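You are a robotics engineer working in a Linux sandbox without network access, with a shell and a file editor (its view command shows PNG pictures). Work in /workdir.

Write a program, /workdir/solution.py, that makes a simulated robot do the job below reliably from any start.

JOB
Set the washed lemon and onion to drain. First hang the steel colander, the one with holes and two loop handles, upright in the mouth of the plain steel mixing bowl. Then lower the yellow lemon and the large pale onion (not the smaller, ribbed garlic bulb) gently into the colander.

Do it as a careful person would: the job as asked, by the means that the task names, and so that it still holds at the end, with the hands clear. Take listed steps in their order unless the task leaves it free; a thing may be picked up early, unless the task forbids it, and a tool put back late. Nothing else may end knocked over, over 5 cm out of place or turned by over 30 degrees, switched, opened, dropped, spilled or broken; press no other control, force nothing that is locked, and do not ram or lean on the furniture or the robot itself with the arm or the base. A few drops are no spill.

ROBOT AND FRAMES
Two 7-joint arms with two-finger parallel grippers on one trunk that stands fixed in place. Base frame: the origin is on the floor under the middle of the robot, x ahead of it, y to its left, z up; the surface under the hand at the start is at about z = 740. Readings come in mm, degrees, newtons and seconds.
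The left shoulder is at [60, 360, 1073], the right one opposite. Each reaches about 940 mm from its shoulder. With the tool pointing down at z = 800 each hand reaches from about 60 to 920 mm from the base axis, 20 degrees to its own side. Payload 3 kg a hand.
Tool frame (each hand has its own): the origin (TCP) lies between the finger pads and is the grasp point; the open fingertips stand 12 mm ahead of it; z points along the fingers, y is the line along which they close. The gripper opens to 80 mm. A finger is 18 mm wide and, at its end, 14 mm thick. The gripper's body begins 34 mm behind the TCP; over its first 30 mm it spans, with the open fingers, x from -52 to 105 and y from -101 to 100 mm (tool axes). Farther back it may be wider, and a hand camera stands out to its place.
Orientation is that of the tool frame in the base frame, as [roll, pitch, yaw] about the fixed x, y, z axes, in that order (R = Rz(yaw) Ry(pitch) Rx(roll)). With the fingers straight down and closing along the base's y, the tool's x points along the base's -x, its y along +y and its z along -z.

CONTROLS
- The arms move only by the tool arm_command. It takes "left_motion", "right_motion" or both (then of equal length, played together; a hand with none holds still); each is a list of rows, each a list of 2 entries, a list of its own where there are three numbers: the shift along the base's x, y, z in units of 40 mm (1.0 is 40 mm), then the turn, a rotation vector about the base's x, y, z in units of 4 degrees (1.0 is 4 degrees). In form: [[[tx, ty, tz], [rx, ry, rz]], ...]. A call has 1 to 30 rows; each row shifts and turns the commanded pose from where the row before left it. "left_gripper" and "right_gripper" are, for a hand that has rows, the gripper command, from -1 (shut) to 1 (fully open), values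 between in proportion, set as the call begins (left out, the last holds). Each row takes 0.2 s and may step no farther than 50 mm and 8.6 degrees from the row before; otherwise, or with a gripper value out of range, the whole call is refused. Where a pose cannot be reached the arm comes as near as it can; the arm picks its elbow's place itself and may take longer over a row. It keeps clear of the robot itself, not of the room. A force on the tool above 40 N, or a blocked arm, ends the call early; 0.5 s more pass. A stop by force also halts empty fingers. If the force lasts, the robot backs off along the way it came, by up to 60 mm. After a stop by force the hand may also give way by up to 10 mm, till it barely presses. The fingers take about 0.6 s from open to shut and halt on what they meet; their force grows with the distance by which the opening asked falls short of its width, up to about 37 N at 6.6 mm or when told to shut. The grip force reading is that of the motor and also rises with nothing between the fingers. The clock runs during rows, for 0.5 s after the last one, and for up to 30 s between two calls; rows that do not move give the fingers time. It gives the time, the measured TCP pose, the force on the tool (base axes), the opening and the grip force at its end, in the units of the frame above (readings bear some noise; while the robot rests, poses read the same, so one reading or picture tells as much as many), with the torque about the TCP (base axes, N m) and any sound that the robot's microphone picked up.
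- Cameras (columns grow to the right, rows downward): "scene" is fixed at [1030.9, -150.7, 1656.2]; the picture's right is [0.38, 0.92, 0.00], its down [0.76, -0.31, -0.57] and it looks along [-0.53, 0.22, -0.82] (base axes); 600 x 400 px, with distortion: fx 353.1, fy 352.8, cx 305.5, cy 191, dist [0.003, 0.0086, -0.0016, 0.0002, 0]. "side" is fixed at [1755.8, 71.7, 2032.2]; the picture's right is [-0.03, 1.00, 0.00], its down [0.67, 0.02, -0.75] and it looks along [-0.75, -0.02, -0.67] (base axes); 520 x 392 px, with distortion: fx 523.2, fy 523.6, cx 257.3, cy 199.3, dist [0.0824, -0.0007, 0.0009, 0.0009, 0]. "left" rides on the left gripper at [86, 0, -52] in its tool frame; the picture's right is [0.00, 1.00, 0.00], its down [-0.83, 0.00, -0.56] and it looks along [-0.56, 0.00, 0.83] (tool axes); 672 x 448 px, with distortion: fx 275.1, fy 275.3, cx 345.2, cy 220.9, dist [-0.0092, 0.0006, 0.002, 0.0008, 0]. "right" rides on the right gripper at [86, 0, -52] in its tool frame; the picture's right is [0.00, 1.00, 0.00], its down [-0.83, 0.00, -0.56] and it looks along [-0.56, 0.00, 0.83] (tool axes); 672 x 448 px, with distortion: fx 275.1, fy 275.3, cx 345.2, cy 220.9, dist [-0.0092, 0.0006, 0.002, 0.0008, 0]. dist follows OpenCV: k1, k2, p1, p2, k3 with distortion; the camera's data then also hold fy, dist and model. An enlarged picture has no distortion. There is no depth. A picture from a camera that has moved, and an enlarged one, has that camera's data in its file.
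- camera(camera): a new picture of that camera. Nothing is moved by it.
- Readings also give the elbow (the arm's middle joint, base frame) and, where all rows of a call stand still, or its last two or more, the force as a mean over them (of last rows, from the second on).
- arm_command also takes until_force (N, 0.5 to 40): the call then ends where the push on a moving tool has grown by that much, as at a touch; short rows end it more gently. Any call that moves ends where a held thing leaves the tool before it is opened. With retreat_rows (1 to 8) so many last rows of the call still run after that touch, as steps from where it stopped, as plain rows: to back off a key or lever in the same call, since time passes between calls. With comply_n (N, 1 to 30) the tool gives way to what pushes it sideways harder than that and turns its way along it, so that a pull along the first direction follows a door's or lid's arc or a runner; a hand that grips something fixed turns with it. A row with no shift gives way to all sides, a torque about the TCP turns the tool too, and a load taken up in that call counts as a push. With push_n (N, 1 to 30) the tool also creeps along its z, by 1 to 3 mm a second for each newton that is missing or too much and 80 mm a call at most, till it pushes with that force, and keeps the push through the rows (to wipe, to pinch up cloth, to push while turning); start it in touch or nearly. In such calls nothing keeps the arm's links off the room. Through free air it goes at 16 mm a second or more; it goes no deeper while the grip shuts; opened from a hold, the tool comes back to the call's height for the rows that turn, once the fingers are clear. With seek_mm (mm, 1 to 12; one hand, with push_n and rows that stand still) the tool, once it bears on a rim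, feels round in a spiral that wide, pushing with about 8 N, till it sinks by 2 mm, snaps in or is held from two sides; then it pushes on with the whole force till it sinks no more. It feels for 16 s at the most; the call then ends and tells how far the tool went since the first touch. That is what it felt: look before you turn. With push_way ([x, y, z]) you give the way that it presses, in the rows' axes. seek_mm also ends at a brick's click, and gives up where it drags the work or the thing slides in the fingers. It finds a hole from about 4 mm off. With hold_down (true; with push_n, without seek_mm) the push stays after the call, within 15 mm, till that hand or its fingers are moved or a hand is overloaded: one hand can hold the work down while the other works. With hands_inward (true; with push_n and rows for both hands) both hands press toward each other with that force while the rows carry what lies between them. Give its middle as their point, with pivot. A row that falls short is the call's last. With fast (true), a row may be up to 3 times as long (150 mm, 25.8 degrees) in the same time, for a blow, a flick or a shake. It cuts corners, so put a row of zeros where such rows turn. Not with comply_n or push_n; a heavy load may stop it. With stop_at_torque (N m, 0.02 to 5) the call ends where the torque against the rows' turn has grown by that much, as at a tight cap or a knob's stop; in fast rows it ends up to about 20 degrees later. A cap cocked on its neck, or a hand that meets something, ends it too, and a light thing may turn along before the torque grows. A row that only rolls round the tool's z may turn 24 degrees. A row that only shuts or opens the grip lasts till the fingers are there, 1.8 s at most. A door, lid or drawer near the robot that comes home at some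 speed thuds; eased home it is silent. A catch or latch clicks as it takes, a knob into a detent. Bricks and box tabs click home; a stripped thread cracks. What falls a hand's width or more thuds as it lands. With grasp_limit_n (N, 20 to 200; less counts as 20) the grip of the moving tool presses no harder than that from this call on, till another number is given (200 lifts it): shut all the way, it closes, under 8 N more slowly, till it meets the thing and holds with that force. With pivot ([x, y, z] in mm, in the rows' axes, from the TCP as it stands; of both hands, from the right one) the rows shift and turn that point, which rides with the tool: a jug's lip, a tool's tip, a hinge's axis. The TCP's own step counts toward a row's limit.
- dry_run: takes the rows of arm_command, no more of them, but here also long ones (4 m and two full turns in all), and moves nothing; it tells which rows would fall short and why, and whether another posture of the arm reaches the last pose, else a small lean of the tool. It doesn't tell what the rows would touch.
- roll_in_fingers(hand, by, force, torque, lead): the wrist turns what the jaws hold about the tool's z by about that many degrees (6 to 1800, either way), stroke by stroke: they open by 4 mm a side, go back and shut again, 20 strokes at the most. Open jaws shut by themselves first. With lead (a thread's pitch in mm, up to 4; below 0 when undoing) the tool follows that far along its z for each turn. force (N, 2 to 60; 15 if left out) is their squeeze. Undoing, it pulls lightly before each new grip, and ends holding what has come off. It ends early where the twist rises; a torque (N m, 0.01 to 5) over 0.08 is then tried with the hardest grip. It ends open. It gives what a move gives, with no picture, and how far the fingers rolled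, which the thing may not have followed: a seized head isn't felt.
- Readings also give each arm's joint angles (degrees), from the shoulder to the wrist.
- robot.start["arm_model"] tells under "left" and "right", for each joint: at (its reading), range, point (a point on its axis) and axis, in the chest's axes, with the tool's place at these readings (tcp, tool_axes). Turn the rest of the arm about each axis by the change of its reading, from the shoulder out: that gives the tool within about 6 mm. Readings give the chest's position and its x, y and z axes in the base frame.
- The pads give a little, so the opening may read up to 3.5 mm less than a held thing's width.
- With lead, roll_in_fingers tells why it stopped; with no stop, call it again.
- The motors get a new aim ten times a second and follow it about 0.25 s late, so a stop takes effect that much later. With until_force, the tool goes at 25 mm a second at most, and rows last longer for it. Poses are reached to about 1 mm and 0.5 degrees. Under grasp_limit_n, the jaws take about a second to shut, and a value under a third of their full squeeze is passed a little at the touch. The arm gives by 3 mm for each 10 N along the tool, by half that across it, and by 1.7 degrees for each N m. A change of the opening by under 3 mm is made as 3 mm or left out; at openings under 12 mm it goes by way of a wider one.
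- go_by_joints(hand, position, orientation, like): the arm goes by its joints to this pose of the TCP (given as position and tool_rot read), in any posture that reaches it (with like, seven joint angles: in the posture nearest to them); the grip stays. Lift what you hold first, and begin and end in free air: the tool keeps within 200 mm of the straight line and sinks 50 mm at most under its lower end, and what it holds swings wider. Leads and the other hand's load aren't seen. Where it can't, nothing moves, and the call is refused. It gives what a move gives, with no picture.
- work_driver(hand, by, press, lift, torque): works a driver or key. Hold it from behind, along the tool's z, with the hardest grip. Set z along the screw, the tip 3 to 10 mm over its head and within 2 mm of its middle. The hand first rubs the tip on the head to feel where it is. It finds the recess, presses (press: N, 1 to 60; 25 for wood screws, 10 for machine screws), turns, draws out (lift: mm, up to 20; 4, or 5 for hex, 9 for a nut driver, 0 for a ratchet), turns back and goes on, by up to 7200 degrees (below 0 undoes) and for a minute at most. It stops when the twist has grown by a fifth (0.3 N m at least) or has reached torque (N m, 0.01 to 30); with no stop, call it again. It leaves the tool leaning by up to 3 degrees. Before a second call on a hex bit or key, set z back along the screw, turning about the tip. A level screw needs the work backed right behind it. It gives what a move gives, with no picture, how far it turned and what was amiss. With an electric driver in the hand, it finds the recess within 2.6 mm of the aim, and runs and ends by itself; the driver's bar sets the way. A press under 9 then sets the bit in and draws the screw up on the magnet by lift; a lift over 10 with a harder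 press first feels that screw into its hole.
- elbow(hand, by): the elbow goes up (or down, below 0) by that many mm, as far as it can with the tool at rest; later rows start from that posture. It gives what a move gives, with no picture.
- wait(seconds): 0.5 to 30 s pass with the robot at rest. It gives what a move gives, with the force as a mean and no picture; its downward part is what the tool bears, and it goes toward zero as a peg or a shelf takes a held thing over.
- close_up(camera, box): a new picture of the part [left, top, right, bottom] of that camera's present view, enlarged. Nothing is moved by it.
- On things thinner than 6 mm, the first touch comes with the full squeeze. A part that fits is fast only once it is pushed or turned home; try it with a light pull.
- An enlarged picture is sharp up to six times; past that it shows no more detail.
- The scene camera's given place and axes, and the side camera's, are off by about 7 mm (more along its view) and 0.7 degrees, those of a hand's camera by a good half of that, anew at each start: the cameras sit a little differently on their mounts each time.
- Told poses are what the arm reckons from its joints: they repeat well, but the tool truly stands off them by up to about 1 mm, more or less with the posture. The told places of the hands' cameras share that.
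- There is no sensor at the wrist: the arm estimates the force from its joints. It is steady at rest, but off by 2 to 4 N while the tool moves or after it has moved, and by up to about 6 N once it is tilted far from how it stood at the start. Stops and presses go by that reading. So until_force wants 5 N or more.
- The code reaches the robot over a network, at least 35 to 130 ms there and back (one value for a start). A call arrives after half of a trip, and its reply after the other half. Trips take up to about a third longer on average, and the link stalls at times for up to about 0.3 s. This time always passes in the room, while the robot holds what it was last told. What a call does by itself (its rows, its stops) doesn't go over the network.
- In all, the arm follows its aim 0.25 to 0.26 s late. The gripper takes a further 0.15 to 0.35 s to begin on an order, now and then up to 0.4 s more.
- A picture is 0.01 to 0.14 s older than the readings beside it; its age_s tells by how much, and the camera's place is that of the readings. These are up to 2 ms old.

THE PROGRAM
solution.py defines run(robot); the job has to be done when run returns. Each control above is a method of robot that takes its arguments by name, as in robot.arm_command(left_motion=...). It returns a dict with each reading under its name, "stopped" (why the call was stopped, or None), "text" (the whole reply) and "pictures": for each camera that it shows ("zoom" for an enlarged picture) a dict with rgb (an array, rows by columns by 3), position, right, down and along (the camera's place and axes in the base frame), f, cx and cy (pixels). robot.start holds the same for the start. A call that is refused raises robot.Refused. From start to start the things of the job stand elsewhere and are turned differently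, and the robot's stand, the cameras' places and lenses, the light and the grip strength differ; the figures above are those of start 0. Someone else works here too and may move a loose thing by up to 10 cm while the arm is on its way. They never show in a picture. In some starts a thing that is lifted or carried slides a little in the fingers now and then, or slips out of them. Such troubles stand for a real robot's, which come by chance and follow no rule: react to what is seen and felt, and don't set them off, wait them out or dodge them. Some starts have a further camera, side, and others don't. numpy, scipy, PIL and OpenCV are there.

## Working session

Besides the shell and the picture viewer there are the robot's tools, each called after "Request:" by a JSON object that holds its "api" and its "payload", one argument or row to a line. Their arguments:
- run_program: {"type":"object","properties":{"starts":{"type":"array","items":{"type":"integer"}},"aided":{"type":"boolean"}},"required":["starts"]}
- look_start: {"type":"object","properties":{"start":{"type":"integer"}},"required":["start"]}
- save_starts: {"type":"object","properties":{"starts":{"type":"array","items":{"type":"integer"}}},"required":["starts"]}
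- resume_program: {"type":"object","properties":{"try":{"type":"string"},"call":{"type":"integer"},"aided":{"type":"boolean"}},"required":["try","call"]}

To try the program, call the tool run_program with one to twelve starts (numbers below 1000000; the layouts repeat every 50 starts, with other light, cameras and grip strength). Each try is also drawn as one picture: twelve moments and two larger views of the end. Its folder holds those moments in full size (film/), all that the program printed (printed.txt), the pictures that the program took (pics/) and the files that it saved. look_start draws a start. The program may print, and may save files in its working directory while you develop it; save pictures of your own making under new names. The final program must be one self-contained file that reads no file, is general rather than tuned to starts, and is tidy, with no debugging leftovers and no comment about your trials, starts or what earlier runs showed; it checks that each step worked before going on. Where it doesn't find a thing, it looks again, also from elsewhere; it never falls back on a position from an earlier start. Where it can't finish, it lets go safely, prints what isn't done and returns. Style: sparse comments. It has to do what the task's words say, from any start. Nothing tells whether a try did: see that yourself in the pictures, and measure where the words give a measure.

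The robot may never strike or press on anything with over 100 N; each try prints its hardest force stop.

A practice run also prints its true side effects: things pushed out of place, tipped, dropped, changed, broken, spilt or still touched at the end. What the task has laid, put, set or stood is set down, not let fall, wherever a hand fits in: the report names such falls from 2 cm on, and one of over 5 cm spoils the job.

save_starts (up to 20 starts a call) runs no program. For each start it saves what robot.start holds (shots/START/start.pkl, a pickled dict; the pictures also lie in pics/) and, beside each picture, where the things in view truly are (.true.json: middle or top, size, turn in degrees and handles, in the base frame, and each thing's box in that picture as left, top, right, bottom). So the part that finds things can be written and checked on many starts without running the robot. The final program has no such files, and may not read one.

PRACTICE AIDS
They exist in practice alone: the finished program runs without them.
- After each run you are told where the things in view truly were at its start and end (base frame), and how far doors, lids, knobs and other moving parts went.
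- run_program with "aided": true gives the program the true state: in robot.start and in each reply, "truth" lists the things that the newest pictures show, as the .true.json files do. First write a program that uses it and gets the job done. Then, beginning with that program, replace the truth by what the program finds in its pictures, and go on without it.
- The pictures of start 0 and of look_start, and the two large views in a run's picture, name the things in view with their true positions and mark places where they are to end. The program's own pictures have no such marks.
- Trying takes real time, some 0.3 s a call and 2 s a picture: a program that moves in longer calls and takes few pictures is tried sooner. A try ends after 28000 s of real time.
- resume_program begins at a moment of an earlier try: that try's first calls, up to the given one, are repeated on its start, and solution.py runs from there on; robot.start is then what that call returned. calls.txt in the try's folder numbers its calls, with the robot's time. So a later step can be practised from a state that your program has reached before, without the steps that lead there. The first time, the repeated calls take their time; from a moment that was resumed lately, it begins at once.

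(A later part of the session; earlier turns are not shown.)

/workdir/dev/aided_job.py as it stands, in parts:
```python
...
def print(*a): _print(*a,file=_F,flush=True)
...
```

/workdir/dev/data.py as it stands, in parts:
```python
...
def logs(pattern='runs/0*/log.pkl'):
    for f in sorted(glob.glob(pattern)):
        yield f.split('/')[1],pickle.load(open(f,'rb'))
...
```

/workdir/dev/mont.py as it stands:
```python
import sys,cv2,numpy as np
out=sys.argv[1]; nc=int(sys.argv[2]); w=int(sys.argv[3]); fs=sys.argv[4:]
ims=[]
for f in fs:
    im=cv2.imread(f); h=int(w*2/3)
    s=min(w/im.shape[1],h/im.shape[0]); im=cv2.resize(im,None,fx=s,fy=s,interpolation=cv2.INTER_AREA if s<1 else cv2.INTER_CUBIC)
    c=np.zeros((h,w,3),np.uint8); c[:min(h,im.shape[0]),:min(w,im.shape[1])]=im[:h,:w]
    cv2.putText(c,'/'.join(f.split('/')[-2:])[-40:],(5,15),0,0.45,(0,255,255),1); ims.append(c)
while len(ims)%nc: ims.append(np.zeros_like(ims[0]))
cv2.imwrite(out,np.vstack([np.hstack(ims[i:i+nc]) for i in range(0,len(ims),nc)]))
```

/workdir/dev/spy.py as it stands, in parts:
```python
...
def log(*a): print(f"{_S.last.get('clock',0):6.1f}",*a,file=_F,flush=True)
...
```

Request:
{"api": "run_program", "payload": {
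  "starts": [89,82,58,71,59,139,132,226],
  "aided": true
}}

```text
start 89: the program ran to its end; ended at 268 s after 164 calls; force stops 0; side effects: none; picture: runs/037_start89/film.png
truly, at the start (base frame, mm): colander middle [514.0, 176.0, 796.0], turned -99.0 degrees; mixing bowl top [590.0, -170.0, 744.0], turned 0.0 degrees; lemon middle [929.0, -151.0, 768.0], turned -106.0 degrees; onion middle [770.0, -254.0, 779.0], turned -140.0 degrees; steel mixing bowl middle [590.0, -170.0, 795.0], turned 0.0 degrees; tomato middle [732.0, -474.0, 788.0]; piece of mozzarella middle [773.0, 359.0, 754.0], turned 114.0 degrees; piece of mozzarella middle [820.0, 309.0, 754.0], turned 71.0 degrees; basil leaf middle [804.0, 341.0, 752.0], turned 140.0 degrees
truly, at the end (base frame, mm): colander middle [590.0, -170.0, 808.0], turned -40.0 degrees; lemon middle [941.0, -138.0, 768.0], turned -106.0 degrees; onion middle [568.0, -187.0, 807.0], turned -115.0 degrees
truly, parts that move: dial turns from 0 (shut) to 355 (open) degrees: 0 at the start, 0 to 0 on the way, 0 at the end
There is no safe grip on the lemon as things lie.
There is no safe grip on the lemon as things lie.
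There is no safe grip on the lemon as things lie.
There is no safe grip on the lemon as things lie.
There is no safe grip on the lemon as things lie.
There is no safe grip on the lemon as things lie.
Not done: placing the lemon, because 8 tries at the lemon failed.

start 82: the program ran to its end; ended at 290 s after 160 calls; force stops 0; side effects: none; picture: runs/037_start82/film.png
truly, at the start (base frame, mm): colander middle [520.0, 159.0, 796.0], turned 74.0 degrees; mixing bowl top [539.0, -259.0, 744.0], turned -167.0 degrees; lemon middle [820.0, -174.0, 768.0], turned 9.0 degrees; onion middle [927.0, -154.0, 779.0], turned 2.0 degrees; steel mixing bowl middle [539.0, -259.0, 795.0], turned -167.0 degrees; tomato middle [732.0, -474.0, 788.0]
truly, at the end (base frame, mm): colander middle [539.0, -259.0, 808.0], turned 70.0 degrees; mixing bowl top [539.0, -259.0, 744.0], turned -167.0 degrees; lemon middle [575.0, -273.0, 798.0], turned 79.0 degrees; onion middle [512.0, -269.0, 812.0], turned 61.0 degrees; steel mixing bowl middle [539.0, -259.0, 795.0], turned -167.0 degrees
truly, parts that move: dial turns from 0 (shut) to 355 (open) degrees: 0 at the start, 0 to 0 on the way, 0 at the end
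The colander hangs in the bowl, with the lemon and the onion in it.

start 58: the program ran to its end; ended at 231 s after 126 calls; force stops 0; side effects: none; picture: runs/037_start58/film.png
truly, at the start (base frame, mm): colander middle [570.0, 150.0, 796.0], turned 90.0 degrees; mixing bowl top [528.0, -342.0, 744.0], turned 80.0 degrees; lemon middle [930.0, -224.0, 768.0], turned -180.0 degrees; onion middle [759.0, -289.0, 779.0], turned -150.0 degrees; steel mixing bowl middle [528.0, -342.0, 795.0], turned 80.0 degrees
truly, at the end (base frame, mm): colander middle [528.0, -342.0, 808.0], turned 30.0 degrees; mixing bowl top [528.0, -342.0, 744.0], turned 80.0 degrees; lemon middle [500.0, -356.0, 800.0], turned 164.0 degrees; onion middle [562.0, -346.0, 811.0], turned 148.0 degrees; steel mixing bowl middle [528.0, -342.0, 795.0], turned 80.0 degrees
The colander hangs in the bowl, with the lemon and the onion in it.

start 71: the program ran to its end; ended at 244 s after 137 calls; force stops 0; side effects: none; picture: runs/037_start71/film.png
truly, at the start (base frame, mm): colander middle [485.0, 407.0, 796.0], turned 84.0 degrees; mixing bowl top [467.0, -165.0, 744.0], turned -72.0 degrees; lemon middle [725.0, -54.0, 768.0], turned 8.0 degrees; onion middle [881.0, -68.0, 779.0], turned -15.0 degrees; steel mixing bowl middle [467.0, -165.0, 795.0], turned -72.0 degrees
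truly, at the end (base frame, mm): colander middle [467.0, -165.0, 808.0], turned 90.0 degrees; mixing bowl top [467.0, -165.0, 744.0], turned -72.0 degrees; lemon middle [438.0, -147.0, 797.0], turned 26.0 degrees; onion middle [490.0, -175.0, 814.0], turned 30.0 degrees; steel mixing bowl middle [467.0, -165.0, 795.0], turned -72.0 degrees
truly, parts that move: dial turns from 0 (shut) to 355 (open) degrees: 0 at the start, 0 to 0 on the way, 0 at the end
The colander hangs in the bowl, with the lemon and the onion in it.

start 59: the program ran to its end; ended at 249 s after 138 calls; force stops 0; side effects: none; picture: runs/037_start59/film.png
truly, at the start (base frame, mm): colander middle [520.0, 250.0, 796.0], turned 90.0 degrees; mixing bowl top [493.0, -88.0, 744.0], turned -16.0 degrees; lemon middle [873.0, -84.0, 768.0], turned -30.0 degrees; onion middle [723.0, -152.0, 779.0], turned -82.0 degrees; steel mixing bowl middle [493.0, -88.0, 795.0], turned -16.0 degrees; tomato middle [682.0, -374.0, 788.0]; tomato middle [688.0, -470.0, 788.0]; mushroom middle [787.0, -384.0, 782.0], turned 37.0 degrees; wooden spoon middle [790.0, -276.0, 747.0], turned 0.0 degrees
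truly, at the end (base frame, mm): colander middle [493.0, -88.0, 808.0], turned 89.0 degrees; mixing bowl top [493.0, -88.0, 744.0], turned -16.0 degrees; lemon middle [461.0, -80.0, 797.0], turned 40.0 degrees; onion middle [519.0, -106.0, 814.0], turned -21.0 degrees
truly, parts that move: dial turns from 0 (shut) to 355 (open) degrees: 0 at the start, 0 to 0 on the way, 0 at the end
The colander hangs in the bowl, with the lemon and the onion in it.

start 139: the program ran to its end; ended at 286 s after 158 calls; force stops 0; side effects: none; picture: runs/037_start139/film.png
truly, at the start (base frame, mm): colander middle [514.0, 176.0, 796.0], turned -99.0 degrees; mixing bowl top [590.0, -170.0, 744.0], turned 0.0 degrees; lemon middle [929.0, -151.0, 768.0], turned -106.0 degrees; onion middle [770.0, -254.0, 779.0], turned -140.0 degrees; steel mixing bowl middle [590.0, -170.0, 795.0], turned 0.0 degrees; piece of mozzarella middle [773.0, 359.0, 754.0], turned 114.0 degrees; piece of mozzarella middle [820.0, 309.0, 754.0], turned 71.0 degrees; basil leaf middle [804.0, 341.0, 752.0], turned 140.0 degrees; plain pizza base middle [840.0, 70.0, 750.0], turned 80.0 degrees; pizza pan middle [840.0, 70.0, 747.0], turned 0.0 degrees; piece of mozzarella middle [834.0, 377.0, 754.0], turned 160.0 degrees; piece of mozzarella middle [794.0, 425.0, 754.0], turned 167.0 degrees; margherita pizza middle [840.0, 375.0, 750.0], turned 40.0 degrees; basil leaf middle [864.0, 355.0, 752.0], turned 50.0 degrees; pizza pan middle [840.0, 375.0, 747.0], turned 0.0 degrees; piece of mozzarella middle [888.0, 329.0, 754.0], turned 54.0 degrees
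truly, at the end (base frame, mm): colander middle [590.0, -170.0, 808.0], turned -100.0 degrees; mixing bowl top [590.0, -170.0, 744.0], turned 0.0 degrees; lemon middle [622.0, -182.0, 798.0], turned -93.0 degrees; onion middle [556.0, -178.0, 815.0], turned -90.0 degrees
truly, parts that move: dial turns from 0 (shut) to 355 (open) degrees: 0 at the start, 0 to 0 on the way, 0 at the end
The colander hangs in the bowl, with the lemon and the onion in it.

start 132: the program ran to its end; ended at 258 s after 145 calls; force stops 0; side effects: none; picture: runs/037_start132/film.png
truly, at the start (base frame, mm): colander middle [520.0, 159.0, 796.0], turned 74.0 degrees; mixing bowl top [539.0, -259.0, 744.0], turned -167.0 degrees; lemon middle [820.0, -174.0, 768.0], turned 9.0 degrees; onion middle [927.0, -154.0, 779.0], turned 2.0 degrees; steel mixing bowl middle [539.0, -259.0, 795.0], turned -167.0 degrees
truly, at the end (base frame, mm): colander middle [538.0, -259.0, 808.0], turned 69.0 degrees; mixing bowl top [539.0, -259.0, 744.0], turned -167.0 degrees; lemon middle [505.0, -252.0, 797.0], turned 59.0 degrees; onion middle [567.0, -263.0, 814.0], turned 56.0 degrees; steel mixing bowl middle [539.0, -259.0, 795.0], turned -167.0 degrees
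truly, parts that move: dial turns from 0 (shut) to 355 (open) degrees: 0 at the start, 0 to 0 on the way, 0 at the end
The colander hangs in the bowl, with the lemon and the onion in it.

start 226: the program ran to its end; ended at 341 s after 212 calls; force stops 0; side effects: mixing bowl was pushed out of place; picture: runs/037_start226/film.png
truly, at the start (base frame, mm): colander middle [491.0, 65.0, 796.0], turned 180.0 degrees; mixing bowl top [459.0, -186.0, 744.0], turned -95.0 degrees; lemon middle [873.0, -142.0, 768.0], turned -68.0 degrees; onion middle [860.0, -287.0, 779.0], turned -7.0 degrees; steel mixing bowl middle [459.0, -186.0, 795.0], turned -95.0 degrees
truly, at the end (base frame, mm): colander middle [425.0, -300.0, 808.0], turned -150.0 degrees; mixing bowl top [425.0, -300.0, 744.0], turned -93.0 degrees; lemon middle [393.0, -297.0, 798.0], turned -134.0 degrees; onion middle [458.0, -291.0, 815.0], turned 36.0 degrees; steel mixing bowl middle [425.0, -300.0, 795.0], turned -93.0 degrees
truly, parts that move: dial turns from 0 (shut) to 355 (open) degrees: 0 at the start, 0 to 0 on the way, 0 at the end
The colander hangs in the bowl, with the lemon and the onion in it.
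```

```bash
cd /workdir && cut -c1-190 runs/037_start89/dev.txt | grep -v "holes" | sed -n 22,75p
```

```text
  61.1   -> True
  65.9 review left [652.8 -95.1 898.3] 2.8 pic 14 load colander [ 589.7 -170.6  905.3] s1.00 tilt2.6 yaw140 | err [-1.3 -0.6  1. ] yaw0 T3
  70.4   -> True
  75.0 release left [652.6 -95.1 868.3] 2.8 [ 589.5 -170.6  875.3] call 45
  75.0   truth col[591.0, -170.0, 819.0]t3 bow[590.0, -170.0, 795.0]t0 lem[929.0, -151.0, 768.0]t0 oni[770.0, -254.0, 779.0]t0
  78.9 examine colander [ 589.5 -170.6  875.3] pic 17
  93.0   -> colander [ 587.3 -172.6  863.2] s1.00 tilt4.4 yaw140 | err [-2.7 -2.6 -0.1] yaw-0 T4 0.9s
  93.0 check ['lemon', 'onion'] col[590.0, -170.0, 808.0]t4 bow[590.0, -170.0, 795.0]t0 lem[929.0, -151.0, 768.0]t0 oni[770.0, -254.0, 779.0]t0
  93.0 examine lemon [ 929.8 -148.3  768.2] pic 19
 101.3   -> lemon [ 928.5 -154.   768. ] s1.00 tilt0.1 yaw79 | err [-0.5 -3.   0. ] yaw5 T0 0.3s
 101.3 plans 63 1.4s right c116 [ 918.  -163.4  783. ] yaw70 lean[ 11.9 -27.5]
 101.3   TUG plan
 101.3 approach right lemon [ 918.  -163.4  783. ] yaw70 lean[ 11.9 -27.5] pic 21
 108.3     fit lemon [ 929.8 -153.4  767.8] s0.94 tilt0.2 yaw71 | err [ 0.8 -2.4 -0.2] yaw-3 T0
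 112.0     fit lemon [ 930.5 -152.4  767.7] s1.00 tilt0.2 yaw71 | err [ 1.5 -1.4 -0.3] yaw-3 T0
 115.4     fit lemon [ 930.3 -150.4  768.1] s0.90 tilt0.1 yaw83 | err [1.3 0.6 0.1] yaw9 T0
 115.4   -> [-6.  -0.  23.1]
 118.4 take True 45.3 call 71 force 16.4 [0.9, -0.5, 4.8] [14.3, 84.4, -5.5, 32.1, 17.6, 34.5, -66.9]
 120.9   STOP 72 right [892.3, -171.3, 797.2] 0.0 stopped in row 8 (right hand): the held thing left the tool; the commanded pose is now the measured one
 120.9   move failed right [ 892.3 -171.3  797.2] goal [ 873.8 -173.   791. ] 6.1
 120.9 release right [ 892.3 -171.3  797.2] 0.0 [ 901.6 -161.9  777.3] call 72
 120.9   truth col[590.0, -170.0, 808.0]t4 bow[590.0, -170.0, 795.0]t0 lem[919.0, -145.0, 768.0]t20 oni[770.0, -254.0, 779.0]t0
 125.0 examine lemon [ 901.6 -161.9  768.2] pic 25
 132.7   -> lemon [ 928.6 -146.6  768. ] s0.99 tilt0.2 yaw68 | err [-0.4 -2.6  0. ] yaw3 T0 0.3s
 132.7 plans 46 1.4s right c116 [ 916.5 -155.8  784. ] yaw60 lean[ 12.1 -27.4]
 132.7   TUG plan
 132.7 approach right lemon [ 916.5 -155.8  784. ] yaw60 lean[ 12.1 -27.4] pic 27
 139.2     fit lemon [ 929.5 -146.4  767.9] s0.98 tilt0.3 yaw61 | err [ 0.5 -2.4 -0.1] yaw-4 T0
 143.0     fit lemon [ 930.9 -145.1  767.7] s0.98 tilt0.3 yaw64 | err [ 1.9 -1.1 -0.3] yaw-1 T0
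 146.1     fit lemon [ 931.2 -141.9  768. ] s0.89 tilt0.2 yaw78 | err [2.2 2.1 0. ] yaw13 T0
 146.1   -> [-6.  -0.  25.2]
 149.6   STOP 89 right [921.6, -155.6, 802.2] 15.6 stopped in row 4 (right hand): the held thing left the tool; the commanded pose is now the measured one
 152.7 take False 79.4 call 90 force 0.0 [0.0, 1.8, 2.4] [15.7, 82.9, -8.1, 33.0, 19.4, 34.4, -56.1]
 156.1 examine lemon [ 928.6 -146.6  768. ] pic 30
 163.1   -> lemon [ 940.1 -141.1  768. ] s1.00 tilt0.1 yaw79 | err [-0.9 -3.1  0. ] yaw5 T0 0.3s
 163.1 examine onion [ 770.4 -248.7  769. ] pic 32
 171.2   -> onion [ 769.5 -253.8  769. ] s1.00 tilt0.0 yaw0 | err [-0.5  0.2  0. ] yaw-40 T0 0.2s
 171.2 plans 147 1.1s right c28 [ 770.9 -256.2  772.6] yaw-60 lean[32.9 19. ]
 171.2 approach right onion [ 770.4 -256.4  772.6] yaw-70 lean[35.7 13. ] pic 34
 176.0     fit onion [ 770.3 -253.6  769. ] s1.00 tilt0.0 yaw-0 | err [ 0.3  0.4 -0. ] yaw-40 T0
 179.6     fit onion [ 769.9 -253.5  768.9] s1.00 tilt0.0 yaw0 | err [-0.1  0.5 -0.1] yaw-40 T0
 182.9     fit onion [ 770.6 -253.4  768.7] s1.00 tilt0.0 yaw0 | err [ 0.6  0.6 -0.3] yaw-40 T0
 182.9   -> [0.  0.  4.5]
 185.1 take True 71.5 call 112 force 25.8 [0.7, -0.5, 3.1] [11.3, 65.8, -19.2, 62.6, 54.9, 78.2, 46.5]
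 188.1 plans 10 0.2s right c819 [ 561.9 -177.1  814.4] yaw-46 lean[ 1.7 16.4]
 192.6 review right [ 561.5 -176.2  940.7] 71.5 pic 37 load onion [ 560.2 -176.1  936.4] s1.00 tilt27.0 yaw28 | err [ 1.2 -3.1  1.4] yaw-36 T27
 192.6 in_place True 0.1s
 192.6   -> True
 197.4 review right [ 561.6 -175.7  845.1] 71.5 pic 38 load onion [ 560.3 -175.6  840.8] s1.00 tilt26.9 yaw27 | err [ 1.3 -3.6  1.8] yaw-37 T27
 201.8   -> True
 206.6 release right [ 561.6 -175.7  813.1] 71.5 [ 560.3 -175.6  808.8] call 122
 206.6   truth col[590.0, -170.0, 808.0]t4 bow[590.0, -170.0, 795.0]t0 lem[941.0, -138.0, 768.0]t0 oni[559.0, -172.0, 817.0]t27
 210.3 examine colander [ 587.3 -172.6  863.2] pic 41
 223.7   -> colander [ 586.  -173.9  863.2] s1.00 tilt6.6 yaw140 | err [-4.  -3.9 -0.1] yaw-0 T6 0.9s
```

```bash
cd /workdir && cut -c1-190 runs/037_start226/dev.txt | grep -v "holes" | sed -n 1,95p
```

```text
   9.8 survey bowl [ 456.  -183.3  850.2] s0.99 tilt0.0 yaw-0 | err [-3.   2.7  0.7] yaw-85 T0
   9.8 survey colander [490.4  66.4 851.1] s1.00 tilt0.0 yaw0 | err [-0.6  1.4 -0.2] yaw0 T0
   9.8 survey lemon [ 868.1 -143.4  768.2] s1.00 tilt0.0 yaw-60 | err [-4.9 -1.4  0.2] yaw8 T0
   9.8 survey onion [ 852.4 -284.   769. ] s1.00 tilt0.0 yaw0 | err [-7.6  3.  -0. ] yaw7 T0
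   9.8 examine bowl [ 456.  -183.3  850.2] pic 4
  23.0   calib True [0.4 0.2 0.3] [ 1.4 -0.1 -1.2]
  23.0   -> bowl [ 458.9 -185.6  850. ] s1.00 tilt0.0 yaw-0 | err [-0.1  0.4  0.5] yaw-85 T0 0.5s
  23.0 examine colander [490.4  66.4 851.1] pic 7
  40.9   calib True [ 0.1  0.  -0.1] [ 1.  -1.3  0.8]
  40.9   -> colander [490.   65.1 851.4] s1.00 tilt0.0 yaw0 | err [-1.   0.1  0.1] yaw0 T0 0.5s
  40.9 check ['colander', 'lemon', 'onion'] col[491.0, 65.0, 796.0]t0 bow[459.0, -186.0, 795.0]t0 lem[873.0, -142.0, 768.0]t0 oni[860.0, -287.0, 779.0]t0
  40.9 plans 39 0.6s left c-829 [490.  163.1 839.9] yaw0 lean[-12.   0.]
  40.9 plans 40 0.6s right c-827 [490.  163.1 839.9] yaw180 lean[-12.   0.]
  40.9 approach left colander [490.  163.1 839.9] yaw0 lean[-12.   0.] pic 10
  47.1     fit colander [490.1  65.3 851.2] s0.97 tilt0.0 yaw0 | err [-0.9  0.3 -0.1] yaw0 T0
  51.8     fit colander [503.   77.6 851.2] s0.23 tilt0.0 yaw0 | err [-35.  -15.4  -0.1] yaw0 T0
  51.8   -> None
  54.3 examine colander [490.   65.1 851.4] pic 12
  61.8   -> colander [536.4  93.4 851.5] s1.00 tilt0.0 yaw0 | err [-1.6  0.4  0.2] yaw0 T0 0.2s
  61.8 check ['colander', 'lemon', 'onion'] col[538.0, 93.0, 796.0]t0 bow[459.0, -186.0, 795.0]t0 lem[873.0, -142.0, 768.0]t0 oni[860.0, -287.0, 779.0]t0
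  61.8 plans 40 0.6s left c-829 [536.4 191.4 840. ] yaw0 lean[-12.   0.]
  61.8 plans 43 0.6s right c-823 [569.9   1.3 840. ] yaw20 lean[11.3  4.1]
  61.8 approach left colander [536.4 191.4 840. ] yaw0 lean[-12.   0.] pic 14
  64.6     fit colander [536.9  93.9 851.2] s0.98 tilt0.0 yaw-0 | err [-1.1  0.9 -0.1] yaw-0 T0
  69.3     fit colander [535.8  93.4 851. ] s0.91 tilt0.0 yaw0 | err [-2.2  0.4 -0.3] yaw0 T0
  71.7     fit colander [534.5  94.1 851.1] s0.84 tilt0.0 yaw-0 | err [-3.5  1.1 -0.2] yaw-0 T0
  71.7   -> [  0.  -98.2   9.1]
  74.0 take True 2.8 call 47 force 38.2 [-0.3, -0.5, 2.3] [10.4, 16.4, 7.9, 137.9, 23.4, 24.1, -3.6]
  82.4 review left [475.2 -89.3 994.9] 5.1 pic 17 load colander [ 458.4 -186.2 1003. ] s1.00 tilt2.1 yaw-10 | err [ -5.6 -17.2  33.7] yaw0 T18
  86.8   SLID colander [ 461.6 -185.4  970.8] s0.78 tilt20.2 yaw-10 | err [ -2.4 -17.4   1.5] yaw0 T18
  86.8   DRIFT None was bowl [ 458.9 -185.6  850. ] s1.00 tilt0.0 yaw-0 | err [ 33.9 118.4  -2.5] yaw-86 T5
  86.8   -> False
  91.1 review left [474.1 -87.6 994.9] 5.1 pic 19 load colander [ 459.3 -186.3 1001.2] s0.78 tilt2.4 yaw-10 | err [2.3 0.7 3.9] yaw0 T2
  91.1   DRIFT None was bowl [ 458.9 -185.6  850. ] s1.00 tilt0.0 yaw-0 | err [ 38.9 136.4 -11.5] yaw-87 T21
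  91.1   -> False
  94.6 review left [474.  -87.2 995.3] 5.1 pic 21 load colander [ 459.  -185.9 1001.7] s0.78 tilt2.3 yaw-10 | err [2.  1.1 3.4] yaw0 T2
  94.6   DRIFT None was bowl [ 458.9 -185.6  850. ] s1.00 tilt0.0 yaw-0 | err [ 38.9 136.4 -11.5] yaw-87 T21
  94.6   -> False
  98.1 review left [474.  -87.3 995.3] 5.1 pic 23 load colander [ 459.2 -186.  1001.7] s0.78 tilt2.3 yaw-10 | err [2.2 1.  3.4] yaw0 T2
  98.1   DRIFT None was bowl [ 458.9 -185.6  850. ] s1.00 tilt0.0 yaw-0 | err [ 38.9 136.4 -11.5] yaw-87 T21
  98.1   -> False
 101.6 review left [474.  -87.2 995.2] 5.1 pic 25 load colander [ 459.2 -185.9 1001.6] s0.78 tilt2.3 yaw-10 | err [2.2 1.1 3.3] yaw0 T2
 101.6   DRIFT None was bowl [ 458.9 -185.6  850. ] s1.00 tilt0.0 yaw-0 | err [ 38.9 136.4 -11.5] yaw-87 T21
 101.6   -> False
 105.1 review left [474.  -87.2 995.3] 5.1 pic 27 load colander [ 459.2 -185.9 1001.7] s0.78 tilt2.3 yaw-10 | err [2.2 1.1 3.4] yaw0 T2
 105.1   DRIFT None was bowl [ 458.9 -185.6  850. ] s1.00 tilt0.0 yaw-0 | err [ 38.9 136.4 -11.5] yaw-87 T21
 105.1   -> False
 108.6 review left [474.  -87.2 995.2] 5.1 pic 29 load colander [ 459.2 -185.9 1001.6] s0.78 tilt2.3 yaw-10 | err [2.2 1.1 3.3] yaw0 T2
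 108.6   DRIFT None was bowl [ 458.9 -185.6  850. ] s1.00 tilt0.0 yaw-0 | err [ 38.9 136.4 -11.5] yaw-87 T21
 108.6   -> False
 112.0 review left [474.  -87.3 995.3] 5.1 pic 31 load colander [ 459.2 -186.  1001.7] s0.78 tilt2.3 yaw-10 | err [2.2 1.  3.4] yaw0 T2
 112.0   DRIFT None was bowl [ 458.9 -185.6  850. ] s1.00 tilt0.0 yaw-0 | err [ 38.9 136.4 -11.5] yaw-87 T21
 112.0   -> False
 114.7 PUT BACK True
 120.9   STOP 93 left [535.5, 191.6, 890.5] 4.8 stopped in row 5 (left hand): the force on the tool changed by as much as was asked; the commanded pose now li
 120.9   move failed left [535.5 191.6 890.5] goal [535.8 191.4 839.5] 0.9
 120.9 release left [535.5 191.6 890.5] 4.8 [538.6  93.5 871.3] call 93
 120.9   truth col[538.0, 109.0, 810.0]t16 bow[420.0, -322.0, 807.0]t21 lem[873.0, -142.0, 768.0]t0 oni[860.0, -287.0, 779.0]t0
 124.8 examine bowl [ 458.9 -185.6  850. ] pic 34
 136.2   -> bowl [ 424.9 -299.5  849.5] s1.00 tilt0.0 yaw-0 | err [-0.1  0.5 -0. ] yaw-87 T0 0.3s
 136.2 examine colander [538.5  93.6 851.5] pic 36
 146.8   -> colander [532.  130.8 851.5] s1.00 tilt0.0 yaw0 | err [-1.  -0.2  0.2] yaw0 T0 0.3s
 146.8 check ['colander', 'lemon', 'onion'] col[533.0, 131.0, 796.0]t0 bow[425.0, -300.0, 795.0]t0 lem[873.0, -142.0, 768.0]t0 oni[860.0, -287.0, 779.0]t0
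 146.8 plans 40 0.5s left c-828 [532.  228.8 840. ] yaw0 lean[-12.   0.]
 146.8 plans 34 0.5s right c-828 [532.   32.8 840. ] yaw-0 lean[12.  0.]
 149.8 approach right colander [532.   32.8 840. ] yaw-0 lean[12.  0.] pic 38
 154.2     fit colander [533.2 130.6 851.8] s1.00 tilt0.0 yaw0 | err [ 0.2 -0.4  0.5] yaw0 T0
 159.1     fit colander [532.9 129.9 851.9] s0.95 tilt0.0 yaw-0 | err [-0.1 -1.1  0.6] yaw-0 T0
 161.7     fit colander [530.4 129.5 852.1] s0.87 tilt0.0 yaw-0 | err [-2.6 -1.5  0.8] yaw-0 T0
 161.7   -> [ 0.  98.2  9.1]
 163.8 take True 2.8 call 120 force 37.8 [1.1, 2.6, 0.7] [38.2, 28.3, 0.8, 118.3, 20.4, 27.2, 21.5]
 173.2 review right [ 473.7 -384.8  995.8] 2.8 pic 41 load colander [ 424.8 -299.4 1002.8] s1.00 tilt2.6 yaw30 | err [-1.2  1.6  1.5] yaw-0 T3
 173.2 in_place True 0.1s
 173.2   -> True
 177.9 review right [ 474.2 -383.9  895.6] 2.8 pic 42 load colander [ 425.4 -298.4  903. ] s1.00 tilt2.4 yaw30 | err [-1.6  2.6  1.7] yaw-0 T3
 182.4   -> True
 186.5 release right [ 474.4 -384.5  865.4] 2.8 [ 425.6 -299.   872.8] call 130
 186.5   truth col[427.0, -301.0, 816.0]t3 bow[425.0, -300.0, 795.0]t0 lem[873.0, -142.0, 768.0]t0 oni[860.0, -287.0, 779.0]t0
 190.3 examine colander [ 425.6 -299.   872.8] pic 45
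 201.7   -> colander [ 422.2 -296.5  862.6] s1.00 tilt4.3 yaw30 | err [-2.8  3.5 -0.7] yaw0 T4 0.9s
 201.7 check ['lemon', 'onion'] col[425.0, -300.0, 808.0]t4 bow[425.0, -300.0, 795.0]t0 lem[873.0, -142.0, 768.0]t0 oni[860.0, -287.0, 779.0]t0
 201.7 examine lemon [ 868.1 -143.4  768.2] pic 47
 211.2   -> lemon [ 874.2 -144.6  768.2] s0.96 tilt0.0 yaw-64 | err [ 1.2 -2.6  0.2] yaw4 T0 0.3s
 211.2 plans 753 2.0s right c25 [ 873.5 -144.6  770.4] yaw132 lean[  0.7 -19.1]
 211.2 approach right lemon [ 873.5 -144.6  770.4] yaw132 lean[  0.7 -19.1] pic 49
 220.8     fit lemon [ 875.2 -145.6  768.1] s0.80 tilt0.1 yaw-68 | err [ 2.2 -3.6  0.1] yaw0 T0
 224.5     fit lemon [ 875.2 -145.9  767.8] s0.78 tilt0.1 yaw-68 | err [ 2.2 -3.9 -0.2] yaw0 T0
 227.6     fit lemon [ 872.9 -142.8  767.7] s1.00 tilt0.1 yaw-59 | err [-0.1 -0.8 -0.3] yaw9 T0
 227.6   -> [ 0.  -0.   2.3]
 230.3 take True 55.9 call 155 force 18.5 [-1.2, -0.3, 0.1] [12.9, 74.0, 4.7, 49.6, -14.0, 38.5, -108.2]
 233.3 plans 10 0.2s right c814 [ 391.7 -294.1  809.4] yaw55 lean[-2.1 18.5]
 240.2 review right [ 391.1 -292.9  939.7] 54.1 pic 52 load lemon [ 390.4 -293.   937.5] s0.96 tilt28.4 yaw-142 | err [-0.6  0.  -0.5] yaw-1 T28
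 244.7   -> True
 250.1 review right [ 391.2 -293.   839. ] 54.1 pic 54 load lemon [ 390.5 -293.1  836.8] s0.96 tilt28.4 yaw-142 | err [-0.5 -0.1 -0.2] yaw-1 T28
 250.1   -> True
```

```bash
cd /workdir && sed -n 44,58p runs/037_start226/calls.txt | cut -c1-260; ls runs/037_start226/film runs/037_start226/pics | head -70; cat /tmp/mont.py 2>/dev/null; cat dev/t_rev.py
```

```text
44 69.3 s camera
45 71.7 s arm_command
46 71.8 s camera
47 74.0 s arm_command
48 77.0 s arm_command
49 77.8 s arm_command
50 77.8 s dry_run
51 82.4 s arm_command
52 82.5 s dry_run
53 86.8 s arm_command
54 86.9 s camera
55 87.0 s camera
56 89.5 s arm_command
57 89.5 s dry_run
58 91.1 s arm_command
runs/037_start226/film:
00_0s.png
01_23s.png
02_47s.png
03_77s.png
04_95s.png
05_115s.png
06_136s.png
07_167s.png
08_202s.png
09_255s.png
10_305s.png
11_341s.png

runs/037_start226/pics:
000_left.json
000_left.png
000_right.json
000_right.png
000_scene.json
000_scene.png
000_side.json
000_side.png
004_left.json
004_left.png
009_right.json
009_right.png
013_right.json
013_right.png
016_right.json
016_right.png
020_right.json
020_right.png
025_left.json
025_left.png
028_left.json
028_left.png
032_left.json
032_left.png
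036_left.json
036_left.png
038_left.json
038_left.png
043_left.json
043_left.png
047_left.json
047_left.png
050_left.json
050_left.png
053_left.json
053_left.png
055_left.json
055_left.png
065_right.json
065_right.png
066_left.json
066_left.png
071_right.json
071_right.png
072_left.json
072_left.png
077_right.json
077_right.png
078_left.json
078_left.png
082_right.json
082_right.png
083_left.json
083_left.png
088_right.json
import sys,cv2,numpy as np,glob
d=sys.argv[1]; ims=[]
for n in sys.argv[2:]:
    f=glob.glob(f'{d}/pics/{int(n):03d}_*.png')[0]; im=cv2.imread(f); cv2.putText(im,f.split('/')[-1],(5,15),0,0.5,(255,0,255),1); ims.append(im)
while len(ims)%3: ims.append(ims[0]*0)
cv2.imwrite('/workdir/view/a.png',np.vstack([np.hstack(ims[i:i+3]) for i in range(0,len(ims),3)]))
import sys; sys.path.insert(0,'dev')
from data import *
m=lib()
name,L=next(logs(sys.argv[1]))
idx=[int(a) for a in sys.argv[2:]]
save('a',[L[i]['pic']['rgb'] for i in idx],3,[f"{i} {L[i]['tag']} {L[i]['cam']}" for i in idx])
```

View /workdir/runs/037_start226/film.png

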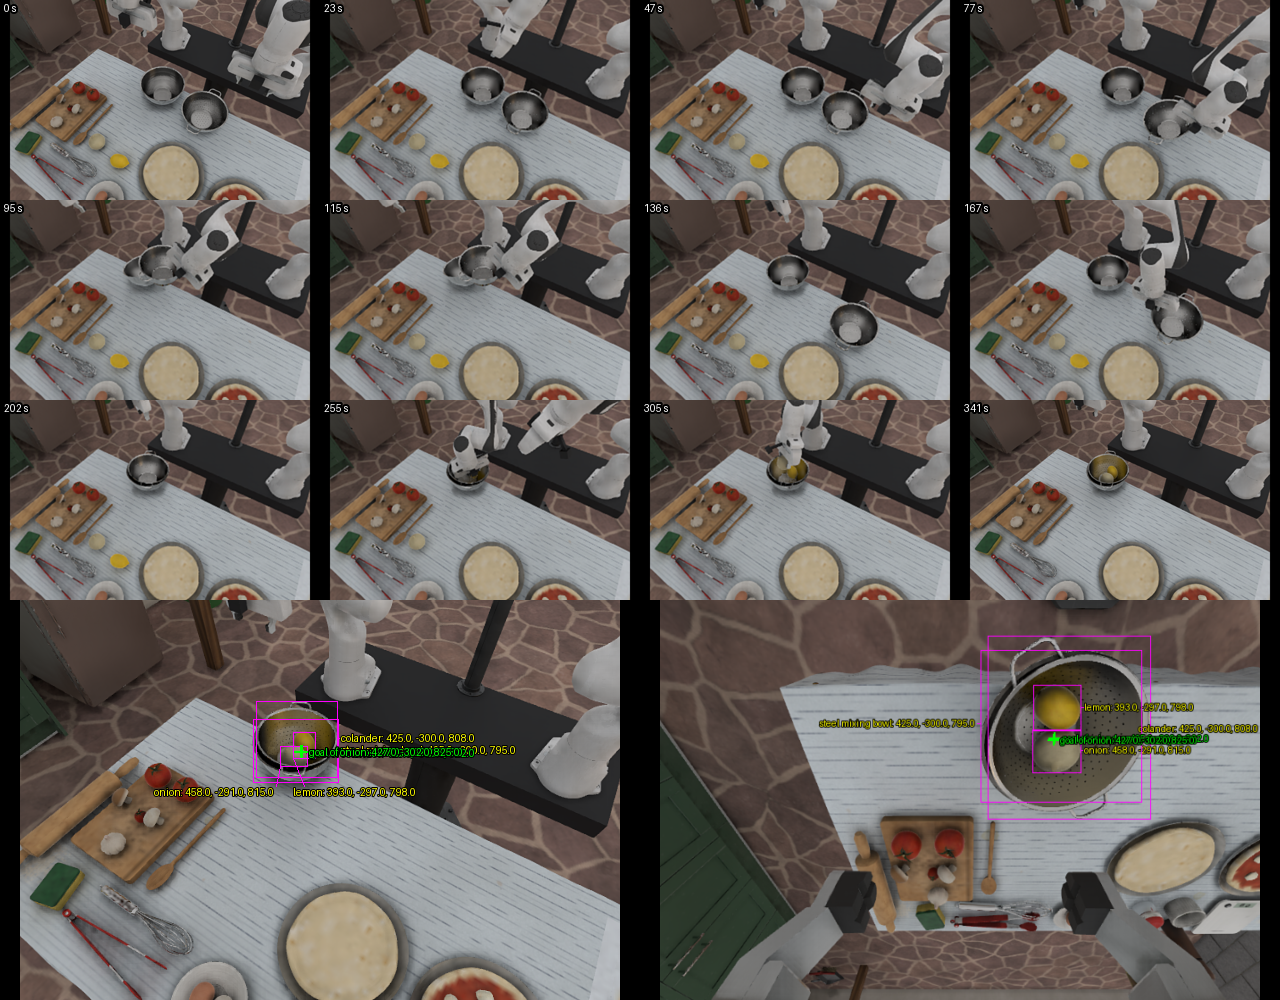

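```bash
cd /workdir && python3 dev/t_rev.py 'runs/037_start226/log.pkl' 16 17 18 19 20 33 && python3 - <<'E'
import sys; sys.path.insert(0,'dev')
from data import *
n,L=next(logs('runs/037_start226/log.pkl'))
for i in (16,17,18,19,20,33):
    e=L[i]; print(i,e['cam'],e['read']['clock'],e['read']['left_position'],e['read']['left_tool_rot'],e['read']['left_opening'],e['read']['left_force'],e['read']['left_moment'])
    for t in e['truth']:
        if t['name'] in('colander','steel mixing bowl'): print('    ',t['name'],t['centre'],t['tilt'],t['foot_top_z'])
E
grep -h "SLID\|take True [0-9]\.\| review .* colander" runs/0[0-3]*/dev.txt | grep -B1 SLID | grep colander | cut -c1-170 | head -40
```

```text
16 left 71.7 [536.2, 194.2, 839.9] [-168.0, -0.2, 179.8] 36.2 [-0.8, 0.4, 1.1] [0.04, -0.16, 0.05]
     colander [538.0, 93.0, 796.0] 0 [740.0, 852.0]
17 right 86.8 [475.4, -89.1, 994.9] [-170.2, 0.1, 170.2] 5.1 [-1.5, 2.5, -3.7] [-0.03, -0.25, 0.14]
     colander [464.0, -168.0, 914.0] 18 [828.0, 1000.0]
     steel mixing bowl [425.0, -304.0, 798.0] 5 [732.0, 865.0]
18 left 86.8 [475.4, -89.1, 994.9] [-170.2, 0.1, 170.2] 5.1 [-1.5, 2.5, -3.7] [-0.03, -0.25, 0.14]
     colander [464.0, -168.0, 914.0] 18 [828.0, 1000.0]
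     steel mixing bowl [425.0, -304.0, 798.0] 5 [732.0, 865.0]
19 right 91.1 [474.1, -87.6, 994.9] [-152.4, -1.5, 169.8] 5.1 [-0.6, 2.4, -3.3] [0.08, -0.2, 0.06]
     colander [457.0, -187.0, 942.0] 2 [882.0, 1003.0]
     steel mixing bowl [420.0, -322.0, 807.0] 21 [708.0, 905.0]
20 left 91.1 [474.1, -87.6, 994.9] [-152.4, -1.5, 169.8] 5.1 [-0.6, 2.4, -3.3] [0.08, -0.2, 0.06]
     colander [457.0, -187.0, 942.0] 2 [882.0, 1003.0]
     steel mixing bowl [420.0, -322.0, 807.0] 21 [708.0, 905.0]
33 left 120.9 [535.5, 191.6, 890.5] [-167.1, 0.1, -179.8] 4.8 [-0.9, 1.5, -2.3] [-0.19, -0.16, 0.05]
     colander [538.0, 109.0, 810.0] 16 [726.0, 893.0]
 109.1 review left [ 566.2 -165.8  995.6] 5.3 pic 1 load colander [ 481. -215. 1003.] s0.00 tilt2.4 yaw30 | err [-15.  -10.   32.7] yaw-90 T18
 113.7   SLID colander [ 483.6 -216.9  969.4] s0.92 tilt18.9 yaw30 | err [-12.4 -11.9  -0.9] yaw90 T18
  71.7 review left [557.6 -23.1 896.5] 2.6 pic 14 load colander [ 540.2 -119.9  904.2] s1.00 tilt2.2 yaw170 | err [-2.8 -1.9 -0.1] yaw-0 T2
  82.4 review left [475.2 -89.3 994.9] 5.1 pic 17 load colander [ 458.4 -186.2 1003. ] s1.00 tilt2.1 yaw-10 | err [ -5.6 -17.2  33.7] yaw0 T18
  86.8   SLID colander [ 461.6 -185.4  970.8] s0.78 tilt20.2 yaw-10 | err [ -2.4 -17.4   1.5] yaw0 T18
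```

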